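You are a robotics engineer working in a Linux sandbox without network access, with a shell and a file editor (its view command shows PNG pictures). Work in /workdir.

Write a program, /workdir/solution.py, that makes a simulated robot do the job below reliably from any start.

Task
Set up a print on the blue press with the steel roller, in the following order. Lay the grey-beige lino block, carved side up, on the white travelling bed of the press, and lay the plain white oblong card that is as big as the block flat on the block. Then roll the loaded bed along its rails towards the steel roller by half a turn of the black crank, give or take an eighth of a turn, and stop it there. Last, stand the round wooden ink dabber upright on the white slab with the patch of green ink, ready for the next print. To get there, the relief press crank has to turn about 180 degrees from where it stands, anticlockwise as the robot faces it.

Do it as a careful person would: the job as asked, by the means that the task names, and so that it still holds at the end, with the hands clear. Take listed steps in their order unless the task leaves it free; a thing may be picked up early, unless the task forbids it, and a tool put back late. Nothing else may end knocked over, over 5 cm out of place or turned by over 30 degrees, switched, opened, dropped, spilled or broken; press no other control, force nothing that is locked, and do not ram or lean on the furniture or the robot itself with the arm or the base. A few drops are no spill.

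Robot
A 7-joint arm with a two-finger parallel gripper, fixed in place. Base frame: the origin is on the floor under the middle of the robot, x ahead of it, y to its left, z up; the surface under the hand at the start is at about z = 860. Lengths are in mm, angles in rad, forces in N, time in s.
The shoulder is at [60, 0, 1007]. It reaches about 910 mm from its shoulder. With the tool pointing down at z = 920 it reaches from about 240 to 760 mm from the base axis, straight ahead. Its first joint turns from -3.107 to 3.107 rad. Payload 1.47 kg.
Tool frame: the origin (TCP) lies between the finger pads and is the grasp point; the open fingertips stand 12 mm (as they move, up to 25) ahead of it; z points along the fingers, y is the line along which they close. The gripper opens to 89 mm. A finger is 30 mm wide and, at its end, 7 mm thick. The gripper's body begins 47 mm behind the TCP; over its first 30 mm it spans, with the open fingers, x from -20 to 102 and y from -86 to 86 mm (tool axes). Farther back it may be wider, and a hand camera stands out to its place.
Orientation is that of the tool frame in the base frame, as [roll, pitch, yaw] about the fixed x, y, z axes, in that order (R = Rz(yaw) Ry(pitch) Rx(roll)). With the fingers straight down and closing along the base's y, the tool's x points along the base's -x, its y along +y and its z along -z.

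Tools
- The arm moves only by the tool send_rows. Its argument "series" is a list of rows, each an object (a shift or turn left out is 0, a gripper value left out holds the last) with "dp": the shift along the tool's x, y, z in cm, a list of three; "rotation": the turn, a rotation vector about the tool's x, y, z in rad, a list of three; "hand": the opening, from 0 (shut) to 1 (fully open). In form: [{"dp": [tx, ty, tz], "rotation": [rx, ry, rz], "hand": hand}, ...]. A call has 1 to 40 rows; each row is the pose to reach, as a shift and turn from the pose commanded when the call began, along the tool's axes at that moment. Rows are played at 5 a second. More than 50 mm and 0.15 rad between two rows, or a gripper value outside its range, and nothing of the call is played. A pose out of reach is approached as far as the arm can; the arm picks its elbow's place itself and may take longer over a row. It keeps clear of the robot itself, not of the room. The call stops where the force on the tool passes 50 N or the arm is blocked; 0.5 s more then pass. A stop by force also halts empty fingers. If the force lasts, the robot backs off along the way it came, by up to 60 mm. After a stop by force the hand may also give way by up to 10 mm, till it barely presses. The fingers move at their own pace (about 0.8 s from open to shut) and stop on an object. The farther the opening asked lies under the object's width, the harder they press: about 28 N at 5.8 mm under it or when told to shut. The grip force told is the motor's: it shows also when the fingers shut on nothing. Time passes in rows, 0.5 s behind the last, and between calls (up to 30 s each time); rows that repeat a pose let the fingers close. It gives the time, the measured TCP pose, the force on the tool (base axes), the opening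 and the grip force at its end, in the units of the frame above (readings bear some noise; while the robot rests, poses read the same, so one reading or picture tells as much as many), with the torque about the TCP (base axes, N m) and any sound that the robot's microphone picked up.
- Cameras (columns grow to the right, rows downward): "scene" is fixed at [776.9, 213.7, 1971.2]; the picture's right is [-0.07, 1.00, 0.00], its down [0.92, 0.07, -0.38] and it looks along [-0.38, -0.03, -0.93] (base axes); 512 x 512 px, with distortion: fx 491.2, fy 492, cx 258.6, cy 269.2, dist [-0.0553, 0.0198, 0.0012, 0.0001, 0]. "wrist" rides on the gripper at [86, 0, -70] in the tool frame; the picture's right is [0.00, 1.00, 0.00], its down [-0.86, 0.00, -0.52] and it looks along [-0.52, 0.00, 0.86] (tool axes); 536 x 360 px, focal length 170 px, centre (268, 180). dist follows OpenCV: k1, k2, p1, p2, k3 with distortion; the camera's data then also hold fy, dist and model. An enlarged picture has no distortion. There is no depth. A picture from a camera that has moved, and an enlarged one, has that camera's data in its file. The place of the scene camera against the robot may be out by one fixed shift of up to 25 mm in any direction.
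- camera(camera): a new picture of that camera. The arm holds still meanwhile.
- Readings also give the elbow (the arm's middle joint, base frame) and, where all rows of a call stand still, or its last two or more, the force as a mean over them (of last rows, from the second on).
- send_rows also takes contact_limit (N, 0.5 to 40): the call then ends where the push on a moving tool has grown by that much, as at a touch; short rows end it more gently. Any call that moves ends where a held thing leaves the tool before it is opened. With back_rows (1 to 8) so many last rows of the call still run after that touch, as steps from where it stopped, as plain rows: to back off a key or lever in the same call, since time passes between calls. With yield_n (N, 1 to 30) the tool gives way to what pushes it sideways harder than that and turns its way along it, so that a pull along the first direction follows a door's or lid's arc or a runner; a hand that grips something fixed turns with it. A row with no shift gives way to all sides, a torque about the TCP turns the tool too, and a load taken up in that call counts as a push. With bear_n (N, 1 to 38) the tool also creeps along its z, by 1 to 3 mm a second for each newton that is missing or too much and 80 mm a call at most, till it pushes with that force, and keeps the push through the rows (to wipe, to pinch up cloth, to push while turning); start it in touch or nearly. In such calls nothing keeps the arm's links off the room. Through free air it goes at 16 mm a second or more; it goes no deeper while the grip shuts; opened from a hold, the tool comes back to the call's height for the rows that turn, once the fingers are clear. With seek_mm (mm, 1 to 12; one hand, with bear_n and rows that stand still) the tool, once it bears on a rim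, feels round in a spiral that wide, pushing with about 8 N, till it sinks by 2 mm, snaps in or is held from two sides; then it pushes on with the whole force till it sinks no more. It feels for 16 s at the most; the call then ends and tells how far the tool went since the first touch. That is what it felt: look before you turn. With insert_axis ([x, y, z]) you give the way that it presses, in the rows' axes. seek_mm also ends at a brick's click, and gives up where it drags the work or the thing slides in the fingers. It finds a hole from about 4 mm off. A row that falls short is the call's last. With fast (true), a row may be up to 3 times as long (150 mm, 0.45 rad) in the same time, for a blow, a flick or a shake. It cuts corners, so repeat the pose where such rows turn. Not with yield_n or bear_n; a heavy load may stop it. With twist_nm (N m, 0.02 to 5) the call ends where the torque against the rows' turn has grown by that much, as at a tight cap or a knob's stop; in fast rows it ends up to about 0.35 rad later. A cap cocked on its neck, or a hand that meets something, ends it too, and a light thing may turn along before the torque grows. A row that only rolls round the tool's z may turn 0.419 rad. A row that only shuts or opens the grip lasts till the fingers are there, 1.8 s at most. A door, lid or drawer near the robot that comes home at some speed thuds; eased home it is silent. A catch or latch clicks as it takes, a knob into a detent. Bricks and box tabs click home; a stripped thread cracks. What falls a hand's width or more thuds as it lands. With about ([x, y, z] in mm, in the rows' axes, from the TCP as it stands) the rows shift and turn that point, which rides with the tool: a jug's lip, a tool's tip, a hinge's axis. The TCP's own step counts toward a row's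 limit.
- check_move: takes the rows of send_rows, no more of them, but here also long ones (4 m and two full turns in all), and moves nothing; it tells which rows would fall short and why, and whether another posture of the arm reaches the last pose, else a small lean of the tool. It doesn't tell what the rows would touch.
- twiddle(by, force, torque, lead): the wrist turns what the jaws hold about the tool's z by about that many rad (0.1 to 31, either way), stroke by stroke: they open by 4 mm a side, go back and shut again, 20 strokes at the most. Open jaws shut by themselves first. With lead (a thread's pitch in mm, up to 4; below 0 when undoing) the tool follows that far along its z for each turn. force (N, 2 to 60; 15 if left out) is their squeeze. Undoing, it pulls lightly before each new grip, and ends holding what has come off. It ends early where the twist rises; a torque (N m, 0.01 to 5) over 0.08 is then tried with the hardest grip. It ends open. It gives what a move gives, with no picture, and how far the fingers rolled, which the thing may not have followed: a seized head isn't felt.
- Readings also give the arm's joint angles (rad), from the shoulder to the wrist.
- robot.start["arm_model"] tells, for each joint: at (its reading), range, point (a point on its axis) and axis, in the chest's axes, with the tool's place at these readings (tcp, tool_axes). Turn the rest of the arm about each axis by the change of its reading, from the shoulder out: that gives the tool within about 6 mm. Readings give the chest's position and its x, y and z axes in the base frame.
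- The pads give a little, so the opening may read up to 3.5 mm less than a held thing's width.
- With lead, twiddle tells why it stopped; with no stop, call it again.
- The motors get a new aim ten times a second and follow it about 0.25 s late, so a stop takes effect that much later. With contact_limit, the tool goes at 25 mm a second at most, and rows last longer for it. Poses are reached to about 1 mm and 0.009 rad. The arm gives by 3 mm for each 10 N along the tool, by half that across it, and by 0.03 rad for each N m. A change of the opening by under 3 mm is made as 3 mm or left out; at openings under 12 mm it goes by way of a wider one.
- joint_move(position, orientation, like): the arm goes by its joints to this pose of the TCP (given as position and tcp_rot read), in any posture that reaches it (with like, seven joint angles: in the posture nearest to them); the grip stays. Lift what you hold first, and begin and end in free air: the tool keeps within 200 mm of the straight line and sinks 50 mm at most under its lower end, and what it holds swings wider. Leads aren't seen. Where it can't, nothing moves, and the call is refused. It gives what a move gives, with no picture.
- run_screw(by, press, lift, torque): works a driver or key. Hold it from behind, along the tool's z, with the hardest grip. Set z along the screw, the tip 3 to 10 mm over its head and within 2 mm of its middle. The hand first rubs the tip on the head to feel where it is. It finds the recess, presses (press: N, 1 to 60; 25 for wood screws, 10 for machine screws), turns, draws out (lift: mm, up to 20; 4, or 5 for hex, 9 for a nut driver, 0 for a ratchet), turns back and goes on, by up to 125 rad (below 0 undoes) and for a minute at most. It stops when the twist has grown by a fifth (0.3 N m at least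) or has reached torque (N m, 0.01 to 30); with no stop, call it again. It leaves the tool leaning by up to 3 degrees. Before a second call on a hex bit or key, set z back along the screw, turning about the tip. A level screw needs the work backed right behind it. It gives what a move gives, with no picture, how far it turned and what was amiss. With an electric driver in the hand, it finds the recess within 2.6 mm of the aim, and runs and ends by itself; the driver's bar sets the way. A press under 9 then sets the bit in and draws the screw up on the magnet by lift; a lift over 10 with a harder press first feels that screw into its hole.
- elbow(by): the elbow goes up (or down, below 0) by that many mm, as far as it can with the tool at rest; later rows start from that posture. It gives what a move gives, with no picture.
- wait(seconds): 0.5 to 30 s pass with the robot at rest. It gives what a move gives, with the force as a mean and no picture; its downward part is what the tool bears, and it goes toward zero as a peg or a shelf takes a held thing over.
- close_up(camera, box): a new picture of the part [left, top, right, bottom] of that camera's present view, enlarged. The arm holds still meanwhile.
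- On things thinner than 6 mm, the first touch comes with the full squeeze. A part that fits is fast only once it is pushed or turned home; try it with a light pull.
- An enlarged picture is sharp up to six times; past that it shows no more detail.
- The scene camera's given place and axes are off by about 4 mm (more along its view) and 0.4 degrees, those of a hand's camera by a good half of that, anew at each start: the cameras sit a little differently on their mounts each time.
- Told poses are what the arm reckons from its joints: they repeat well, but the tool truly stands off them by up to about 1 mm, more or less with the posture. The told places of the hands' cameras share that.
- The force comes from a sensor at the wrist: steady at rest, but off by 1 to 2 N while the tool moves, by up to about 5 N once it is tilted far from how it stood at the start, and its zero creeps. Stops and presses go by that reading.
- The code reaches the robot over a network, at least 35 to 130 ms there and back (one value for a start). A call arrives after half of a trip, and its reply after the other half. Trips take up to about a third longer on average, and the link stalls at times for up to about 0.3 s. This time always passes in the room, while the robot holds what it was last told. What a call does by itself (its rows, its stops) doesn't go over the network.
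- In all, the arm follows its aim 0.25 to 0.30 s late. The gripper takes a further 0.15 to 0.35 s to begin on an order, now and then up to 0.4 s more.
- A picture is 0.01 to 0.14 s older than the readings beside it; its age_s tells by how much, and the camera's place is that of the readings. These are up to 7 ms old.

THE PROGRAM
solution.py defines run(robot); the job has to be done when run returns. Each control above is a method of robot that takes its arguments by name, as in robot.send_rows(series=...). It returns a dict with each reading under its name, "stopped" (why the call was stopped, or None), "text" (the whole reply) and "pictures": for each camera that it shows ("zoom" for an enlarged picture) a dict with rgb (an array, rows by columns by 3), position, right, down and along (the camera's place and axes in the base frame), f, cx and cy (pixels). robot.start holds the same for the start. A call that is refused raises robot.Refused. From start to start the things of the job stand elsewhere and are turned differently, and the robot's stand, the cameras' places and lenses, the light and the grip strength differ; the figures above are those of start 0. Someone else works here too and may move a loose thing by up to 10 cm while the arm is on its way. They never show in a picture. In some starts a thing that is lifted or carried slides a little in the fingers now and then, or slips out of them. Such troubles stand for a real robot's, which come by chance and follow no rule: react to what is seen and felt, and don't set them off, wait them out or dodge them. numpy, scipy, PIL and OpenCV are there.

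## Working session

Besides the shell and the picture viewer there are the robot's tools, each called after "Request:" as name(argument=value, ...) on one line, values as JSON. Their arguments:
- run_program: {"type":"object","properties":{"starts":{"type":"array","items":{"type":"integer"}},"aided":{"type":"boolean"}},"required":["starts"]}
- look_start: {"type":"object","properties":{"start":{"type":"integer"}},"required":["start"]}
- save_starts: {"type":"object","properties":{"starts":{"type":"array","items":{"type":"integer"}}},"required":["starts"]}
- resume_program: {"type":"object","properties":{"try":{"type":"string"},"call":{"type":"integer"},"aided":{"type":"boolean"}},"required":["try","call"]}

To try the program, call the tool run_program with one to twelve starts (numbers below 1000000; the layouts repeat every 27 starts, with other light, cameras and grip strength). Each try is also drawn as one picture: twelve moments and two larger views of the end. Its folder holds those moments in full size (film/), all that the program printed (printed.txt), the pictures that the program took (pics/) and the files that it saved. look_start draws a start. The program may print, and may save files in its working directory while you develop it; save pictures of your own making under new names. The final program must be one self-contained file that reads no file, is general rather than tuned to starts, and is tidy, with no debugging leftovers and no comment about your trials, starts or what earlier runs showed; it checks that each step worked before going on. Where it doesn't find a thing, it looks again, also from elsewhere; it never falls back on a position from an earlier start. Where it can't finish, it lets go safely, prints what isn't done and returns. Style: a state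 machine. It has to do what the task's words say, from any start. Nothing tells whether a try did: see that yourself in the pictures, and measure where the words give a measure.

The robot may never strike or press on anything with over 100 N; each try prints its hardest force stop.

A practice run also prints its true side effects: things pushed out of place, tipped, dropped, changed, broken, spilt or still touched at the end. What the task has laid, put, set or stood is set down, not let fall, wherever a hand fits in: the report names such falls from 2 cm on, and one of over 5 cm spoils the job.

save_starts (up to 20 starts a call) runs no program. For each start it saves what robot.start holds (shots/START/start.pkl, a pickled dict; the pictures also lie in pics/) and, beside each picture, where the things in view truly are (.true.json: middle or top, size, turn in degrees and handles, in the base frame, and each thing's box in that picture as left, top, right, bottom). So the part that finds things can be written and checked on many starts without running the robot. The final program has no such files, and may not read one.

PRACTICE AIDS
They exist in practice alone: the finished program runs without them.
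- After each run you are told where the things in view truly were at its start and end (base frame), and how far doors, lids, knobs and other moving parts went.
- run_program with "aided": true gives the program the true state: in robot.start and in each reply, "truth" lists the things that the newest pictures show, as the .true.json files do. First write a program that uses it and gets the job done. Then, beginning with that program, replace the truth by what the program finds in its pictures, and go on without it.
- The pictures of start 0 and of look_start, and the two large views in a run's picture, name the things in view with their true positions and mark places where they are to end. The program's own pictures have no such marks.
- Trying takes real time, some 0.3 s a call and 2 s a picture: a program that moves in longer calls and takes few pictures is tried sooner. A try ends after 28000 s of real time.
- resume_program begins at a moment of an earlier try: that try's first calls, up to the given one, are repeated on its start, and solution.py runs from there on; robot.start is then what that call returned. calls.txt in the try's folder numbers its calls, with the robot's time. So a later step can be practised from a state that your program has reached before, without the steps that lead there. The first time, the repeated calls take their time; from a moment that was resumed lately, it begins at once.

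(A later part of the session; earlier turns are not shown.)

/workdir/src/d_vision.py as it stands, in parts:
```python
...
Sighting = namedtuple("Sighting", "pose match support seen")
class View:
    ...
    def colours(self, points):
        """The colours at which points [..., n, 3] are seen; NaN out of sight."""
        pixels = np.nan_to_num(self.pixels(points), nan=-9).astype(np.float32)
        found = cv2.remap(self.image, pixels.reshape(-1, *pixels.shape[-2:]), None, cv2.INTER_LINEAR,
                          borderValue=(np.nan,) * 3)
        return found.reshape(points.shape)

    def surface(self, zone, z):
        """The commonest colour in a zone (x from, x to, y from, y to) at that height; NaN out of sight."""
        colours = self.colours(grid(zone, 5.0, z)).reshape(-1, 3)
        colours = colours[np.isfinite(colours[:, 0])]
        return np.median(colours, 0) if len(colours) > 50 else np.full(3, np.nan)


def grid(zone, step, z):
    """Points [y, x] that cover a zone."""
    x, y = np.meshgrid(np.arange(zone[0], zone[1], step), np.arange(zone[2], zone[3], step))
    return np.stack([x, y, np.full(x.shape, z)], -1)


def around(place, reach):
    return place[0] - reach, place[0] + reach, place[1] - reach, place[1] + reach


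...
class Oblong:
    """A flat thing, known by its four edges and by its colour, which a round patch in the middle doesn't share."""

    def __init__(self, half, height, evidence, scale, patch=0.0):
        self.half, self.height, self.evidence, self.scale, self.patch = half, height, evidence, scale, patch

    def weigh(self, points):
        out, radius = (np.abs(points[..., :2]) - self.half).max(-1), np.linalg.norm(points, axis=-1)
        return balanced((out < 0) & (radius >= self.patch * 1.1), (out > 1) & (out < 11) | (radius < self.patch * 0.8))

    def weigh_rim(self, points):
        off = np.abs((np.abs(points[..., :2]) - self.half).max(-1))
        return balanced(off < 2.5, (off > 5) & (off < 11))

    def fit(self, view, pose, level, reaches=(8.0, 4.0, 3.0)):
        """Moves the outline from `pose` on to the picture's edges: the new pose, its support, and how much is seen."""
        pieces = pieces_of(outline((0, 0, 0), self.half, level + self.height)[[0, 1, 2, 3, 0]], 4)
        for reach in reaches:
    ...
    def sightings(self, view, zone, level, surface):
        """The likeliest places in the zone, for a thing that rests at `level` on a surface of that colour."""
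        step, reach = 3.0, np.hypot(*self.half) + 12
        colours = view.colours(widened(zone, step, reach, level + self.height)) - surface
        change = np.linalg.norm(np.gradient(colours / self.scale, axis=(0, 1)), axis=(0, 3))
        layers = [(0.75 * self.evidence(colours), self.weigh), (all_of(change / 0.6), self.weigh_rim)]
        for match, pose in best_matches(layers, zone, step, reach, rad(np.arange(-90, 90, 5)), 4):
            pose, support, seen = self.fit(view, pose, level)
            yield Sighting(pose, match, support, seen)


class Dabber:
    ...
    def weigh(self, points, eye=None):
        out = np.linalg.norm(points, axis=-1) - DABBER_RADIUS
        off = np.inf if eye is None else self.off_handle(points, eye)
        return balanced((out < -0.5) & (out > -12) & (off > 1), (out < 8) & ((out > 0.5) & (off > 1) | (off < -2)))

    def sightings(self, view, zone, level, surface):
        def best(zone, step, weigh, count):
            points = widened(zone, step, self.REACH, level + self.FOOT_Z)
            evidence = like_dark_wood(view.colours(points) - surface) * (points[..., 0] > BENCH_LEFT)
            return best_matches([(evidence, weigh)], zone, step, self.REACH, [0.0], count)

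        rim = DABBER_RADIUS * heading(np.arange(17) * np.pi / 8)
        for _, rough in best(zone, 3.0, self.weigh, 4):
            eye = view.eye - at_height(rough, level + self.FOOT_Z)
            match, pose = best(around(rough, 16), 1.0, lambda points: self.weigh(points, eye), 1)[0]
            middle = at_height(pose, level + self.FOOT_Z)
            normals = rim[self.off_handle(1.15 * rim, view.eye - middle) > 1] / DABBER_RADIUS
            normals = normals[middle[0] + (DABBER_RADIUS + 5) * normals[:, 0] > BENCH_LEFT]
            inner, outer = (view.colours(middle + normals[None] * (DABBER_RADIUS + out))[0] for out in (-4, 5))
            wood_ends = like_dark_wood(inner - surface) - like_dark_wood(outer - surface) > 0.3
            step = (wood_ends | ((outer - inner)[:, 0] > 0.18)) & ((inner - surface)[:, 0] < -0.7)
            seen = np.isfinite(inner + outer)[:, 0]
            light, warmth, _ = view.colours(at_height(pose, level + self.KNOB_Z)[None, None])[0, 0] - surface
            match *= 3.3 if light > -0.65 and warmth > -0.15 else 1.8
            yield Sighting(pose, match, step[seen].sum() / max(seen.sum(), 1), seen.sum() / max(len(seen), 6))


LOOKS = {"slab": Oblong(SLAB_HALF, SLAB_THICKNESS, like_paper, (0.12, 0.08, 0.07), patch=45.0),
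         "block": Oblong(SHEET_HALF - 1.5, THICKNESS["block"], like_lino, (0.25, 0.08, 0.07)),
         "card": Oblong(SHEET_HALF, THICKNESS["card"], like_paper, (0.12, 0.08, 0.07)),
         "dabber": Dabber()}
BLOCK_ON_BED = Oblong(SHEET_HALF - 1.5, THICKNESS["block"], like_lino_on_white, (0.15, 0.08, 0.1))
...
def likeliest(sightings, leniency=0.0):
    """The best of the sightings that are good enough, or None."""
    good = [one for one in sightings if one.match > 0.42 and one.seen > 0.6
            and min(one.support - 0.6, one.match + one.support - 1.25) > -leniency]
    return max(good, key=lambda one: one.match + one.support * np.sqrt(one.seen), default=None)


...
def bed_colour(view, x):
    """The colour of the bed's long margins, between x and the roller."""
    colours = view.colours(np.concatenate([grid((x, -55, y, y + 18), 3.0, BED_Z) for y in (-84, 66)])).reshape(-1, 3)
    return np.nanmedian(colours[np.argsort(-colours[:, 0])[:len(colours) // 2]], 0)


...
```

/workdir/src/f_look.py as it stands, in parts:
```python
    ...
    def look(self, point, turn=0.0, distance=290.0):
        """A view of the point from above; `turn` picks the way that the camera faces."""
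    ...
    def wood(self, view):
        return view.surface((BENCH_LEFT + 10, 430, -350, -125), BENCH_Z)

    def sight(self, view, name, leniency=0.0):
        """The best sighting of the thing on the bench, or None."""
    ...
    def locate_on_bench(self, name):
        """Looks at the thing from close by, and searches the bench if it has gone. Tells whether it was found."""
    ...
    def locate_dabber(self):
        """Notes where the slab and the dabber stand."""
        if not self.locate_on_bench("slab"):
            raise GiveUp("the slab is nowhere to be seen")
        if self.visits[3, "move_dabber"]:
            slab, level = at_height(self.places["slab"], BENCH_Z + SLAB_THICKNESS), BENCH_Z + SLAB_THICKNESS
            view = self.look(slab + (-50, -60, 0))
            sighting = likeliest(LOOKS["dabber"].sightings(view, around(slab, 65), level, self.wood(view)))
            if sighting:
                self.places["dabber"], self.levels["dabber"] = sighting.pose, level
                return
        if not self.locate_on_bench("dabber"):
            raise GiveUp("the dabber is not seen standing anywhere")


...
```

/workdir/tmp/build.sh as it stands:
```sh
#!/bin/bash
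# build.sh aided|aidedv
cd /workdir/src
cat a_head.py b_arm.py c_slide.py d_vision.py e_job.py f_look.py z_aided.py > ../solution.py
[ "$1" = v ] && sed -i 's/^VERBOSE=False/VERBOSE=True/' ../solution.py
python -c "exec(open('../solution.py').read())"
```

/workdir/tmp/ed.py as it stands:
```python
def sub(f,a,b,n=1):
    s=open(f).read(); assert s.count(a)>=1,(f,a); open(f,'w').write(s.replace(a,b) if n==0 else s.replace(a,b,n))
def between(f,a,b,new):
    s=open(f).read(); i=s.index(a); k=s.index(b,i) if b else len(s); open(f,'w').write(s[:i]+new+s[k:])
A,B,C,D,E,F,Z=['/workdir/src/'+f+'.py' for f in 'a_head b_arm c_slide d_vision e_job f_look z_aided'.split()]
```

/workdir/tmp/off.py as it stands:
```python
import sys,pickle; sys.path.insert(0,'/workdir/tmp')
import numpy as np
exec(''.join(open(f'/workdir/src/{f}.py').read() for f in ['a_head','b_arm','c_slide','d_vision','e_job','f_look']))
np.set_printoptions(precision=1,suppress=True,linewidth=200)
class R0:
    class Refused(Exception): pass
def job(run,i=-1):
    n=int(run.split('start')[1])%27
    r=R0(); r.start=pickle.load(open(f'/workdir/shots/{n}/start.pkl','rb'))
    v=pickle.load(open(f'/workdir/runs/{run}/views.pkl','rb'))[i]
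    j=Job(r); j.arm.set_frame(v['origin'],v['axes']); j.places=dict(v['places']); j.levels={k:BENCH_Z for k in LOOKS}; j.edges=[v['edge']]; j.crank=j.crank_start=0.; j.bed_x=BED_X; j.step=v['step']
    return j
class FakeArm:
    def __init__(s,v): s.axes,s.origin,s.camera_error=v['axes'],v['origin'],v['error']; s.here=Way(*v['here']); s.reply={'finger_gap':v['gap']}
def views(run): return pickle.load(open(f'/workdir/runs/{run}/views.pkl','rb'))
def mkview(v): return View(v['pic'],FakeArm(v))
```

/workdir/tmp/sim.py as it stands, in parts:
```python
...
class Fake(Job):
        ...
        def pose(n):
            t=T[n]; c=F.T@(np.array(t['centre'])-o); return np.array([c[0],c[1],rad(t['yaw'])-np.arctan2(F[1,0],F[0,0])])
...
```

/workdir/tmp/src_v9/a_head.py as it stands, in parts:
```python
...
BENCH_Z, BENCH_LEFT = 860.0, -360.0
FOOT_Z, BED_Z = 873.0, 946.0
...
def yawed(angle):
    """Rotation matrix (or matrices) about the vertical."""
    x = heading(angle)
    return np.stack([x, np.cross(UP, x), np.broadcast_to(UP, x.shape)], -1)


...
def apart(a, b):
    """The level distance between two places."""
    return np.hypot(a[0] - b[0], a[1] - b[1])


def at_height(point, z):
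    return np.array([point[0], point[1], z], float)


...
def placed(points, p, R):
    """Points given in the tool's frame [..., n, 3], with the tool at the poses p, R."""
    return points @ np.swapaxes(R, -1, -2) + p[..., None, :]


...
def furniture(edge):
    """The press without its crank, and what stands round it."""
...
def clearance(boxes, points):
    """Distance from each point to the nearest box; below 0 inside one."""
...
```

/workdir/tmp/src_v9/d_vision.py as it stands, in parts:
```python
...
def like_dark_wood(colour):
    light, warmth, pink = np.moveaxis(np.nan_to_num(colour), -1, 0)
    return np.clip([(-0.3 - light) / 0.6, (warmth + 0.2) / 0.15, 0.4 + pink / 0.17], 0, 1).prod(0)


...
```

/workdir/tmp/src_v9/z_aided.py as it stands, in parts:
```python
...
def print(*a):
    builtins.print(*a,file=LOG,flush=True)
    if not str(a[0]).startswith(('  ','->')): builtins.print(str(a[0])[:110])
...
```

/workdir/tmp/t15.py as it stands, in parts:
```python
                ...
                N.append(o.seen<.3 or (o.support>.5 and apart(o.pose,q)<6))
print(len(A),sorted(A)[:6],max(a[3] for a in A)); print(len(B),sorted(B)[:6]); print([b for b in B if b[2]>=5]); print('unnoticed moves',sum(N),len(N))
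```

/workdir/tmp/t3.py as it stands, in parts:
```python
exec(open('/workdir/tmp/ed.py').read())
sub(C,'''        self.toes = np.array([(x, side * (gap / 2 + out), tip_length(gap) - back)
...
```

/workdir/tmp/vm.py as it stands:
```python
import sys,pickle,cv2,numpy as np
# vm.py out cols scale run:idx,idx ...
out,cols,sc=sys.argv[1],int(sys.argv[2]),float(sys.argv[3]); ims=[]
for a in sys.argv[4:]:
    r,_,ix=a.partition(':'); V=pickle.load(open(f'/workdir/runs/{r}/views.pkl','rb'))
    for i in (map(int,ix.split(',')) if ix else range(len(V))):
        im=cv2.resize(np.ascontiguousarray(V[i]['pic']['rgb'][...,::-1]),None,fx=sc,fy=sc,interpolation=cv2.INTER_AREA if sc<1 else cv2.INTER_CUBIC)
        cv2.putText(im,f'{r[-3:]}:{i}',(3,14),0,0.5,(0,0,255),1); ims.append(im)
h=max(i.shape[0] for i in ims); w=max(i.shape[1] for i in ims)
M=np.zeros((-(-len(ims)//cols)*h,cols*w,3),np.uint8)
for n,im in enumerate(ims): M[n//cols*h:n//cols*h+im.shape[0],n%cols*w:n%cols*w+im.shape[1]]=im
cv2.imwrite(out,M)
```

```bash
cd /workdir; cp tmp/dv.bak src/d_vision.py; python - <<'E'
exec(open('tmp/ed.py').read())
sub(D,'''            step = (wood_ends | ((outer - inner)[:, 0] > 0.18)) & ((inner - surface)[:, 0] < -0.7)
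            seen = np.isfinite(inner + outer)[:, 0]
''','''            step, seen = wood_ends | ((outer - inner)[:, 0] > 0.22), np.isfinite(inner + outer)[:, 0]
''')
E
cp src/d_vision.py tmp/dv.bak; sed -i 's/sorted(A)\[:6\]/[a for a in sorted(A) if a[3]<40][:4]/; s/sorted(B)\[:6\]/sorted(B)[:3]/' tmp/t15.py
for p in "0.3 0.6" "0.35 0.6" ; do set -- $p; cp tmp/dv.bak src/d_vision.py
sed -i "s|np.clip(\[(-0.3 - light) / 0.6,|np.clip([(-$1 - light) / $2,|" src/d_vision.py; echo "== $p"; python tmp/evdab.py 0; python tmp/t15.py; done
```

```text
== 0.3 0.6
aimed 179 missed 2 false 7 median err 1.3 2.3
11 10 [(0.17, 0.73), (0.34, 0.92), (1.02, 0.93), (1.09, 0.86)]
15 10 [(0.61, 0.79), (1.1, 1.0), (1.12, 1.0), (1.18, 0.93)]
18 7 [(0.68, 0.69), (0.7, 0.69), (1.1, 1.0), (1.12, 1.0)]
21 4 [(0.83, 0.75), (0.92, 0.83), (1.11, 0.83), (1.11, 0.92)]
neg [(1.19, 0.55, '060_start5001', 26, [17.0, -151.0]), (1.18, 0.46, '057_start2072', 43, [27.0, -155.0]), (1.1, 0.46, '047_start3041', 25, [23.0, -153.0]), (0.99, 0.49, '060_start5011', 25, [21.0, -156.0])]
69 [(1.42, 0.57, 1.0, 1, True, '047_start3042'), (1.62, 0.83, 1.0, 1, True, '030_start2001'), (1.66, 0.88, 1.0, 4, True, '047_start3046'), (1.68, 0.68, 1.0, 4, True, '047_start3039')] 82
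70 [(0.42, 1.0, np.float64(10.6), 1.0, '030_start46'), (0.64, 1.0, np.float64(0.0), 1.27, '035_start3032'), (0.69, 1.0, np.float64(2.2), 0.84, '060_start5003')]
[(0.42, 1.0, np.float64(10.6), 1.0, '030_start46')]
unnoticed moves 0 210
== 0.35 0.6
aimed 179 missed 2 false 10 median err 1.3 2.3
11 10 [(0.27, 0.77), (0.35, 0.85), (1.06, 0.93), (1.12, 0.86)]
15 10 [(0.6, 0.79), (1.11, 1.0), (1.11, 1.0), (1.18, 0.93)]
18 7 [(0.7, 0.77), (0.73, 0.92), (1.1, 1.0), (1.12, 1.0)]
21 4 [(0.83, 0.75), (0.92, 0.83), (1.11, 0.92), (1.12, 0.83)]
neg [(1.2, 0.55, '060_start5001', 26, [17.0, -151.0]), (1.18, 0.47, '057_start2072', 43, [27.0, -155.0]), (1.1, 0.45, '047_start3041', 25, [23.0, -153.0]), (1.0, 0.62, '031_start2038', 19, [-26.0, -173.0])]
69 [(1.25, 0.63, 1.0, 4, False, '047_start3042'), (1.39, 0.62, 1.0, 4, True, '030_start2009'), (1.49, 0.78, 1.0, 2, True, '030_start2001'), (1.5, 0.96, 1.0, 1, False, '071_start5012')] 81
70 [(0.64, 1.0, np.float64(0.0), 1.25, '035_start3032'), (0.69, 1.0, np.float64(2.2), 0.77, '060_start5003'), (0.69, 1.0, np.float64(2.2), 1.14, '057_start2072')]
[]
unnoticed moves 1 210
```

```bash
cd /workdir; cp tmp/dv.bak src/d_vision.py; python - <<'E'
exec(open('tmp/ed.py').read())
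sub(D,'''            step, seen = wood_ends | ((outer - inner)[:, 0] > 0.22), np.isfinite(inner + outer)[:, 0]
''','''            lighter, _, pinker = (outer - inner).T
            step, seen = wood_ends | (lighter > 0.22) | (pinker < -0.2), np.isfinite(lighter)
''')
between(F,'''            view = self.look(slab + (-50, -60, 0))''','''        if not self.locate_on_bench("dabber")''','''            for aside, turn in (((-50, -60, 0), 0.0), ((-70, 10, 0), 0.6)):
                view = self.look(slab + aside, turn)
                sighting = likeliest(LOOKS["dabber"].sightings(view, around(slab, 65), level, self.wood(view)))
                if sighting:
                    self.places["dabber"], self.levels["dabber"] = sighting.pose, level
                    return
''')
E
python tmp/evdab.py 0; python tmp/t15.py;  python tmp/vm.py tmp/o.png 2 1.0 030_start46:-4,-3; tail -12 runs/030_start46/log.txt | cut -c1-120
```

```text
aimed 179 missed 2 false 7 median err 1.3 2.3
11 10 [(0.17, 0.73), (0.34, 0.92), (1.02, 0.93), (1.09, 0.86)]
15 10 [(0.61, 0.79), (1.1, 1.0), (1.12, 1.0), (1.18, 0.93)]
18 7 [(0.68, 0.69), (0.7, 0.69), (1.1, 1.0), (1.12, 1.0)]
21 4 [(0.83, 0.75), (0.92, 0.83), (1.11, 0.83), (1.11, 0.92)]
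neg [(1.19, 0.55, '060_start5001', 26, [17.0, -151.0]), (1.18, 0.46, '057_start2072', 43, [27.0, -155.0]), (1.1, 0.46, '047_start3041', 25, [23.0, -153.0]), (0.99, 0.49, '060_start5011', 25, [21.0, -156.0])]
69 [(1.67, 0.67, 1.0, 4, True, '047_start3042'), (1.68, 0.68, 1.0, 4, True, '047_start3039'), (1.83, 0.83, 1.0, 1, True, '030_start2001'), (1.88, 0.88, 1.0, 4, True, '047_start3046')] 82
70 [(0.42, 1.0, np.float64(10.6), 1.0, '030_start46'), (0.64, 1.0, np.float64(0.0), 1.27, '035_start3032'), (0.69, 1.0, np.float64(2.2), 0.84, '060_start5003')]
[(0.42, 1.0, np.float64(10.6), 1.0, '030_start46')]
unnoticed moves 0 210
  dabber [-303.  -177.7    0. ] z860 err [-1.6 -1.   0. ] z860 t0
-> move_dabber (step 3, t=421)
   approach None/42 q [ 0.5 -0.4  0.   2.   0.1  1.3 -0.3]
   approach 12/42 q [ 0.6 -0.1 -0.   2.2  0.4  0.7 -0.8]
   grip 0 25.7 27.3
   feel True -0.8
   grip 60 59.7 0.1
-> find_dabber (step 3, t=449)
  bench True slab [ 216.7 -212.8   -1.4] z860 err [-0.8 -0.1 -0.1] z860 t0 edge -378.9
  dabber [ 217.7 -209.8    0. ] z868 err [ 0.2  2.9 -0. ] z868 t0
-> finish (step 4, t=463)
Done: the block and the card lie on the bed, the crank is turned and the dabber stands on the ink.
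```

```bash
cd /workdir; rm -rf tmp/src_v9; cp -r src tmp/src_v9; cat > tmp/t16.py <<'E'
exec(open('/workdir/tmp/off.py').read())
import glob,os
from multiprocessing import Pool
cv2.setNumThreads(1)
def one(d):
    run=os.path.basename(d); out=[]
    try: V=views(run)
    except Exception: return out
    for i,w in enumerate(V[:-1]):
        c=w.get('calls',[]); nx=V[i+1]['places']
        if c[:3]==['view','look','locate_on_bench']:
            v=mkview(w); wood=v.surface((BENCH_LEFT+10,430,-350,-125),BENCH_Z)
            for n in ('block','card','slab'):
                if n not in w['places'] and n in nx and V[i+1]['calls'][:3]!=c[:3] and apart(nx[n],v.eye)<200:
                    s=list(LOOKS[n].sightings(v,around(nx[n],20),860,wood)); o=max(s,key=lambda o:o.match+o.support)
                    out.append((n,round(float(o.match+o.support),2),round(float(o.match),2),round(float(o.support),2),run[:3]+run[9:],i))
        if c[:2]==['close_view','locate_on_bed'] and w['step']==0:
            v=mkview(w); s=list(BLOCK_ON_BED.sightings(v,around((-163,0),105),BED_Z,bed_colour(v,-275))); o=max(s,key=lambda o:o.match+o.support)
            out.append(('bedblock',round(float(o.match+o.support),2),round(float(o.match),2),round(float(o.support),2),run[:3]+run[9:],i))
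    return out
ds=[d for d in sorted(glob.glob('/workdir/runs/*')) if os.path.basename(d)[:3] in sys.argv[1:]]
with Pool(2) as p: R=sum(p.map(one,ds),[])
for n in ('block','card','slab','bedblock'):
    r=sorted(x[1:] for x in R if x[0]==n); print(n,len(r),'median',r[len(r)//2][0],r[:6])
E
python tmp/t16.py 030 035 047 060 071
```

```text
block 172 median 1.71 [(1.39, 0.7, 0.69, '0715004', 11), (1.43, 0.43, 1.0, '0713031', 10), (1.44, 0.5, 0.94, '0713031', 8), (1.49, 0.62, 0.88, '0473037', 14), (1.49, 0.68, 0.81, '0473036', 10), (1.5, 0.56, 0.94, '0473037', 8)]
card 185 median 1.99 [(1.78, 0.78, 1.0, '0605007', 18), (1.79, 0.79, 1.0, '0715014', 16), (1.81, 0.81, 1.0, '0605008', 22), (1.85, 0.85, 1.0, '03046', 21), (1.85, 0.85, 1.0, '0353025', 26), (1.85, 0.85, 1.0, '0605003', 16)]
slab 58 median 1.89 [(1.77, 0.83, 0.94, '0605008', 33), (1.8, 0.87, 0.94, '0605009', 30), (1.81, 0.81, 1.0, '0302009', 27), (1.84, 0.84, 1.0, '0473035', 30), (1.84, 0.84, 1.0, '0715004', 50), (1.85, 0.85, 1.0, '0473042', 34)]
bedblock 57 median 1.93 [(1.82, 0.82, 1.0, '0473037', 17), (1.82, 0.82, 1.0, '0713031', 13), (1.87, 0.87, 1.0, '0302009', 12), (1.87, 0.87, 1.0, '0302015', 18), (1.87, 0.87, 1.0, '0715015', 13), (1.88, 0.88, 1.0, '0353023', 15)]
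```

```bash
cd /workdir; cat > tmp/t17.py <<'E'
exec(open('/workdir/tmp/off.py').read())
import glob,os
from multiprocessing import Pool
cv2.setNumThreads(1)
def one(d):
    run=os.path.basename(d); out=[]
    try: V=views(run)
    except Exception: return out
    for i,w in enumerate(V[:-1]):
        c=w.get('calls',[]); nx=V[i+1]['places']
        if c[:3]==['view','look','locate_on_bench'] and (w['step']==0 or i%3==0):
            v=mkview(w); wood=v.surface((BENCH_LEFT+10,430,-350,-125),BENCH_Z); b=nx.get('block')
            if b is None: continue
            for o in LOOKS['block'].sightings(v,(-348,420,-400,-40),860,wood):
                if o.seen<.6 or clearance(furniture(-378),at_height(o.pose,860))<0 or apart(o.pose,v.eye)>1.3*(v.eye[2]-860): continue
                pts=placed(grid((-50,50,-35,35),3.,6.),at_height(o.pose,860),yawed(o.pose[2])); col=np.nanmedian((v.colours(pts)-wood).reshape(-1,3),0)
                k='pos' if apart(o.pose,b)<6 and apart(b,v.eye)<200 else 'neg' if apart(o.pose,b)>70 and o.support>.6 else None
                if k: out.append((k,round(float(o.match),2),round(float(o.support),2),run[:3]+'_'+run[9:],i,col.round(2).astype(float).round(2).tolist(),wood.astype(float).round(2).tolist()[:2],o.pose[:2].round().tolist()))
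    return out
ds=[d for d in sorted(glob.glob('/workdir/runs/*')) if os.path.basename(d)[:3] in sys.argv[1:]]
with Pool(2) as p: R=sum(p.map(one,ds),[])
P=sorted(x[1:] for x in R if x[0]=='pos'); N=sorted((x[1:] for x in R if x[0]=='neg'),reverse=True)
print(len(P),len(N),np.percentile([p[0] for p in P],[5,25,50]))
for x in P[:6]: print('pos',x)
for x in N[:6]: print('neg',x)
E
python tmp/t17.py 030 035 047 060 071; python tmp/vm.py tmp/o.png 3 0.8 071_start3031:8,10 047_start3037:8
```

```text
176 24 [0.6 0.7 0.8]
pos (0.42, 1.0, '071_3031', 10, [0.12, -0.13, -0.05], [4.83, 0.49], [10.0, -364.0])
pos (0.49, 0.94, '071_3031', 8, [0.06, -0.14, -0.04], [4.81, 0.5], [9.0, -344.0])
pos (0.56, 1.0, '071_5015', 8, [-0.04, -0.22, -0.02], [4.7, 0.5], [46.0, -303.0])
pos (0.57, 0.94, '047_3037', 8, [-0.27, -0.17, -0.02], [4.74, 0.59], [16.0, -202.0])
pos (0.59, 0.94, '047_3037', 12, [-0.15, -0.2, -0.02], [4.69, 0.6], [45.0, -249.0])
pos (0.59, 1.0, '030_2011', 7, [-0.2, -0.19, -0.03], [4.89, 0.39], [16.0, -200.0])
neg (0.24, 1.0, '047_3038', 18, [0.35, -0.34, 0.01], [5.13, 0.32], [-134.0, -306.0])
neg (0.23, 1.0, '047_3039', 18, [0.37, -0.42, 0.04], [5.1, 0.41], [-224.0, -320.0])
neg (0.22, 1.0, '030_46', 24, [0.35, -0.41, 0.02], [5.16, 0.41], [-174.0, -244.0])
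neg (0.21, 1.0, '035_3030', 15, [0.35, -0.4, 0.03], [5.1, 0.35], [-130.0, -288.0])
neg (0.21, 1.0, '030_2015', 21, [0.4, -0.41, 0.02], [5.08, 0.44], [-111.0, -364.0])
neg (0.21, 1.0, '030_1122', 21, [0.45, -0.46, 0.03], [4.94, 0.45], [3.0, -364.0])
```

View /workdir/tmp/o.png

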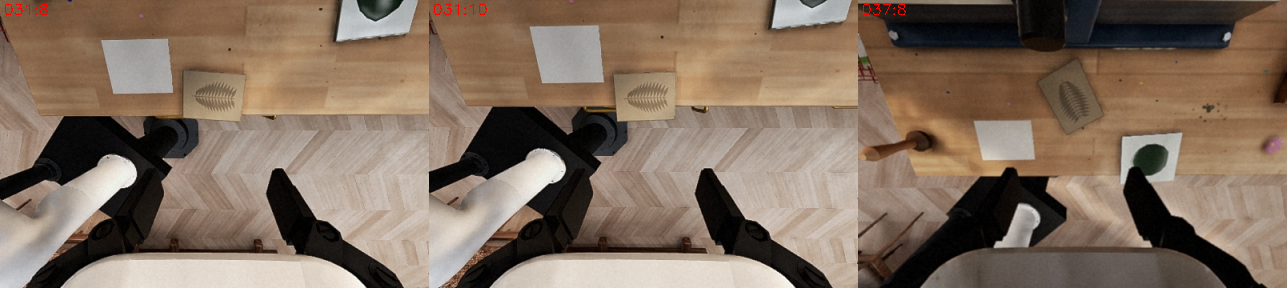

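```bash
cd /workdir; sed -i 's/one.match > 0.42 and one.seen/one.match > 0.33 and one.seen/' src/d_vision.py; cat > tmp/t18.py <<'E'
exec(open('/workdir/tmp/off.py').read())
import glob,os
from multiprocessing import Pool
cv2.setNumThreads(1)
def one(d):
    run=os.path.basename(d); out=[]
    try: V=views(run)
    except Exception: return out
    j=job(run)
    for i,w in enumerate(V[:-1]):
        c=w.get('calls',[]); nx=V[i+1]['places']
        if c[:3]==['view','look','locate_on_bench']:
            v=mkview(w); j.places=dict(nx)
            for n in LOOKS:
                if n=='block' and w['step']>0 or n=='card' and w['step']>1: continue
                o=j.sight(v,n)
                if o and o.match<=.42 and apart(o.pose,v.eye)<1.3*(v.eye[2]-860): out.append((n,round(float(o.match),2),round(float(o.support),2),run[:3]+'_'+run[9:],i,o.pose[:2].round().tolist(),round(apart(o.pose,nx[n])) if n in nx else None))
    return out
ds=[d for d in sorted(glob.glob('/workdir/runs/*')) if os.path.basename(d)[:3] in sys.argv[1:]]
with Pool(2) as p: R=sum(p.map(one,ds),[])
for x in R: print(x)
E
time python tmp/t18.py 035 047 060 071 057
```

```text
('dabber', 0.41, 0.93, '035_3024', 27, [-143.0, -154.0], 5)
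('dabber', 0.38, 0.93, '035_3025', 8, [-331.0, -214.0], 3)
('dabber', 0.38, 0.93, '035_3025', 10, [-331.0, -214.0], 1)
('dabber', 0.35, 0.9, '035_3025', 24, [-327.0, -218.0], 2)
('dabber', 0.41, 1.0, '035_3029', 14, [-311.0, -148.0], 6)
('slab', 0.35, 1.0, '047_3038', 7, [-135.0, -271.0], 361)
('dabber', 0.39, 0.9, '047_3039', 21, [-155.0, -177.0], 1)
('dabber', 0.34, 1.0, '047_3039', 29, [-134.0, -182.0], None)
('dabber', 0.34, 1.0, '047_3040', 14, [-249.0, -144.0], 3)
('dabber', 0.42, 0.86, '057_2060', 12, [-260.0, -335.0], 2)
('slab', 0.36, 1.0, '057_2066', 7, [-132.0, -273.0], 360)
('dabber', 0.38, 1.0, '057_2072', 31, [-335.0, -143.0], 9)
('dabber', 0.42, 0.9, '057_2074', 30, [-266.0, -217.0], 0)
('slab', 0.36, 1.0, '060_5009', 7, [-133.0, -272.0], 360)
('dabber', 0.42, 1.0, '060_5011', 14, [-250.0, -143.0], 3)
('dabber', 0.35, 1.0, '071_5012', 8, [-275.0, -159.0], 15)
('dabber', 0.35, 1.0, '071_5012', 10, [-268.0, -161.0], 23)
('slab', 0.38, 1.0, '071_5018', 7, [-132.0, -271.0], 428)
real	1m18.852s
user	2m24.783s
sys	0m6.566s
```

```bash
cd /workdir; sed -i 's/one.match > 0.33 and one.seen/one.match > 0.42 and one.seen/' src/d_vision.py; cat > tmp/t19.py <<'E'
exec(open('/workdir/tmp/off.py').read())
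import glob,os
from multiprocessing import Pool
cv2.setNumThreads(1)
def one(d):
    run=os.path.basename(d); out=[]
    try: V=views(run)
    except Exception: return out
    for i,w in enumerate(V[:-1]):
        c=w.get('calls',[]); nx=V[i+1]['places']
        if c[:2]==['view','look'] and c[2] in('locate_on_bench','survey_bench'):
            v=mkview(w); wood=v.surface((BENCH_LEFT+10,430,-350,-125),BENCH_Z)
            for n in ('slab','card'):
                if n not in nx: continue
                for o in LOOKS[n].sightings(v,(-348,420,-400,-40),860,wood):
                    if o.seen<.6 or o.support<.6 or clearance(furniture(-378),at_height(o.pose,860))<0 or apart(o.pose,v.eye)>1.3*(v.eye[2]-860): continue
                    if n=='card' and 'slab' in nx and apart(o.pose,nx['slab'])<60: continue
                    k='pos' if apart(o.pose,nx[n])<6 else 'neg' if apart(o.pose,nx[n])>70 else None
                    if k: out.append((n+k,round(float(o.match),2),round(float(o.support),2),run[:3]+'_'+run[9:],i))
    return out
ds=[d for d in sorted(glob.glob('/workdir/runs/*')) if os.path.basename(d)[:3] in sys.argv[1:]]
with Pool(2) as p: R=sum(p.map(one,ds),[])
for n in ('slabpos','slabneg','cardpos','cardneg'):
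    r=sorted((x[1:] for x in R if x[0]==n),reverse='neg' in n); print(n,len(r),r[:5])
E
python tmp/t19.py 035 047 060 071
```

```text
slabpos 336 [(0.6, 1.0, '047_3043', 14), (0.61, 1.0, '035_3032', 23), (0.61, 1.0, '071_5015', 14), (0.61, 1.0, '071_5015', 16), (0.63, 1.0, '047_3041', 18)]
slabneg 565 [(0.42, 0.62, '071_1112', 29), (0.41, 0.62, '071_1112', 19), (0.39, 0.69, '071_5018', 20), (0.39, 0.62, '035_3026', 16), (0.38, 1.0, '071_5018', 7)]
cardpos 384 [(0.75, 1.0, '071_5016', 8), (0.77, 1.0, '060_5007', 18), (0.8, 0.88, '071_1112', 13), (0.81, 1.0, '060_5003', 7), (0.81, 1.0, '071_5014', 16)]
cardneg 1 [(0.18, 0.62, '060_5003', 23)]
```

```bash
cd /workdir; python - <<'E'
exec(open('tmp/ed.py').read())
between(D,'''    """A flat thing, known by its four edges''','''    def weigh(self, points):
        out, radius''','''    """A flat thing, known by its four edges and by its colour, which a round patch in the middle doesn't share.

    The `allowance` is added to its match: more for a faint thing, less for one that others resemble."""

    def __init__(self, half, height, evidence, scale, patch=0.0, allowance=0.0):
        self.half, self.height, self.evidence, self.scale = half, height, evidence, scale
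        self.patch, self.allowance = patch, allowance

''')
sub(D,'''            yield Sighting(pose, match, support, seen)
''','''            yield Sighting(pose, match + self.allowance, support, seen)
''')
sub(D,"patch=45.0),","patch=45.0, allowance=-0.09),")
sub(D,"like_lino, (0.25, 0.08, 0.07)),","like_lino, (0.25, 0.08, 0.07), allowance=0.09),")
E
bash tmp/final.sh; bash tmp/build.sh; rm -rf tmp/src_v9; cp -r src tmp/src_v9; python -c "print([ (n,n%27) for n in range(5020,5050)])"
```

```text
unused ['__init__', '_']
1894 lines 
[(5020, 25), (5021, 26), (5022, 0), (5023, 1), (5024, 2), (5025, 3), (5026, 4), (5027, 5), (5028, 6), (5029, 7), (5030, 8), (5031, 9), (5032, 10), (5033, 11), (5034, 12), (5035, 13), (5036, 14), (5037, 15), (5038, 16), (5039, 17), (5040, 18), (5041, 19), (5042, 20), (5043, 21), (5044, 22), (5045, 23), (5046, 24), (5047, 25), (5048, 26), (5049, 0)]
```

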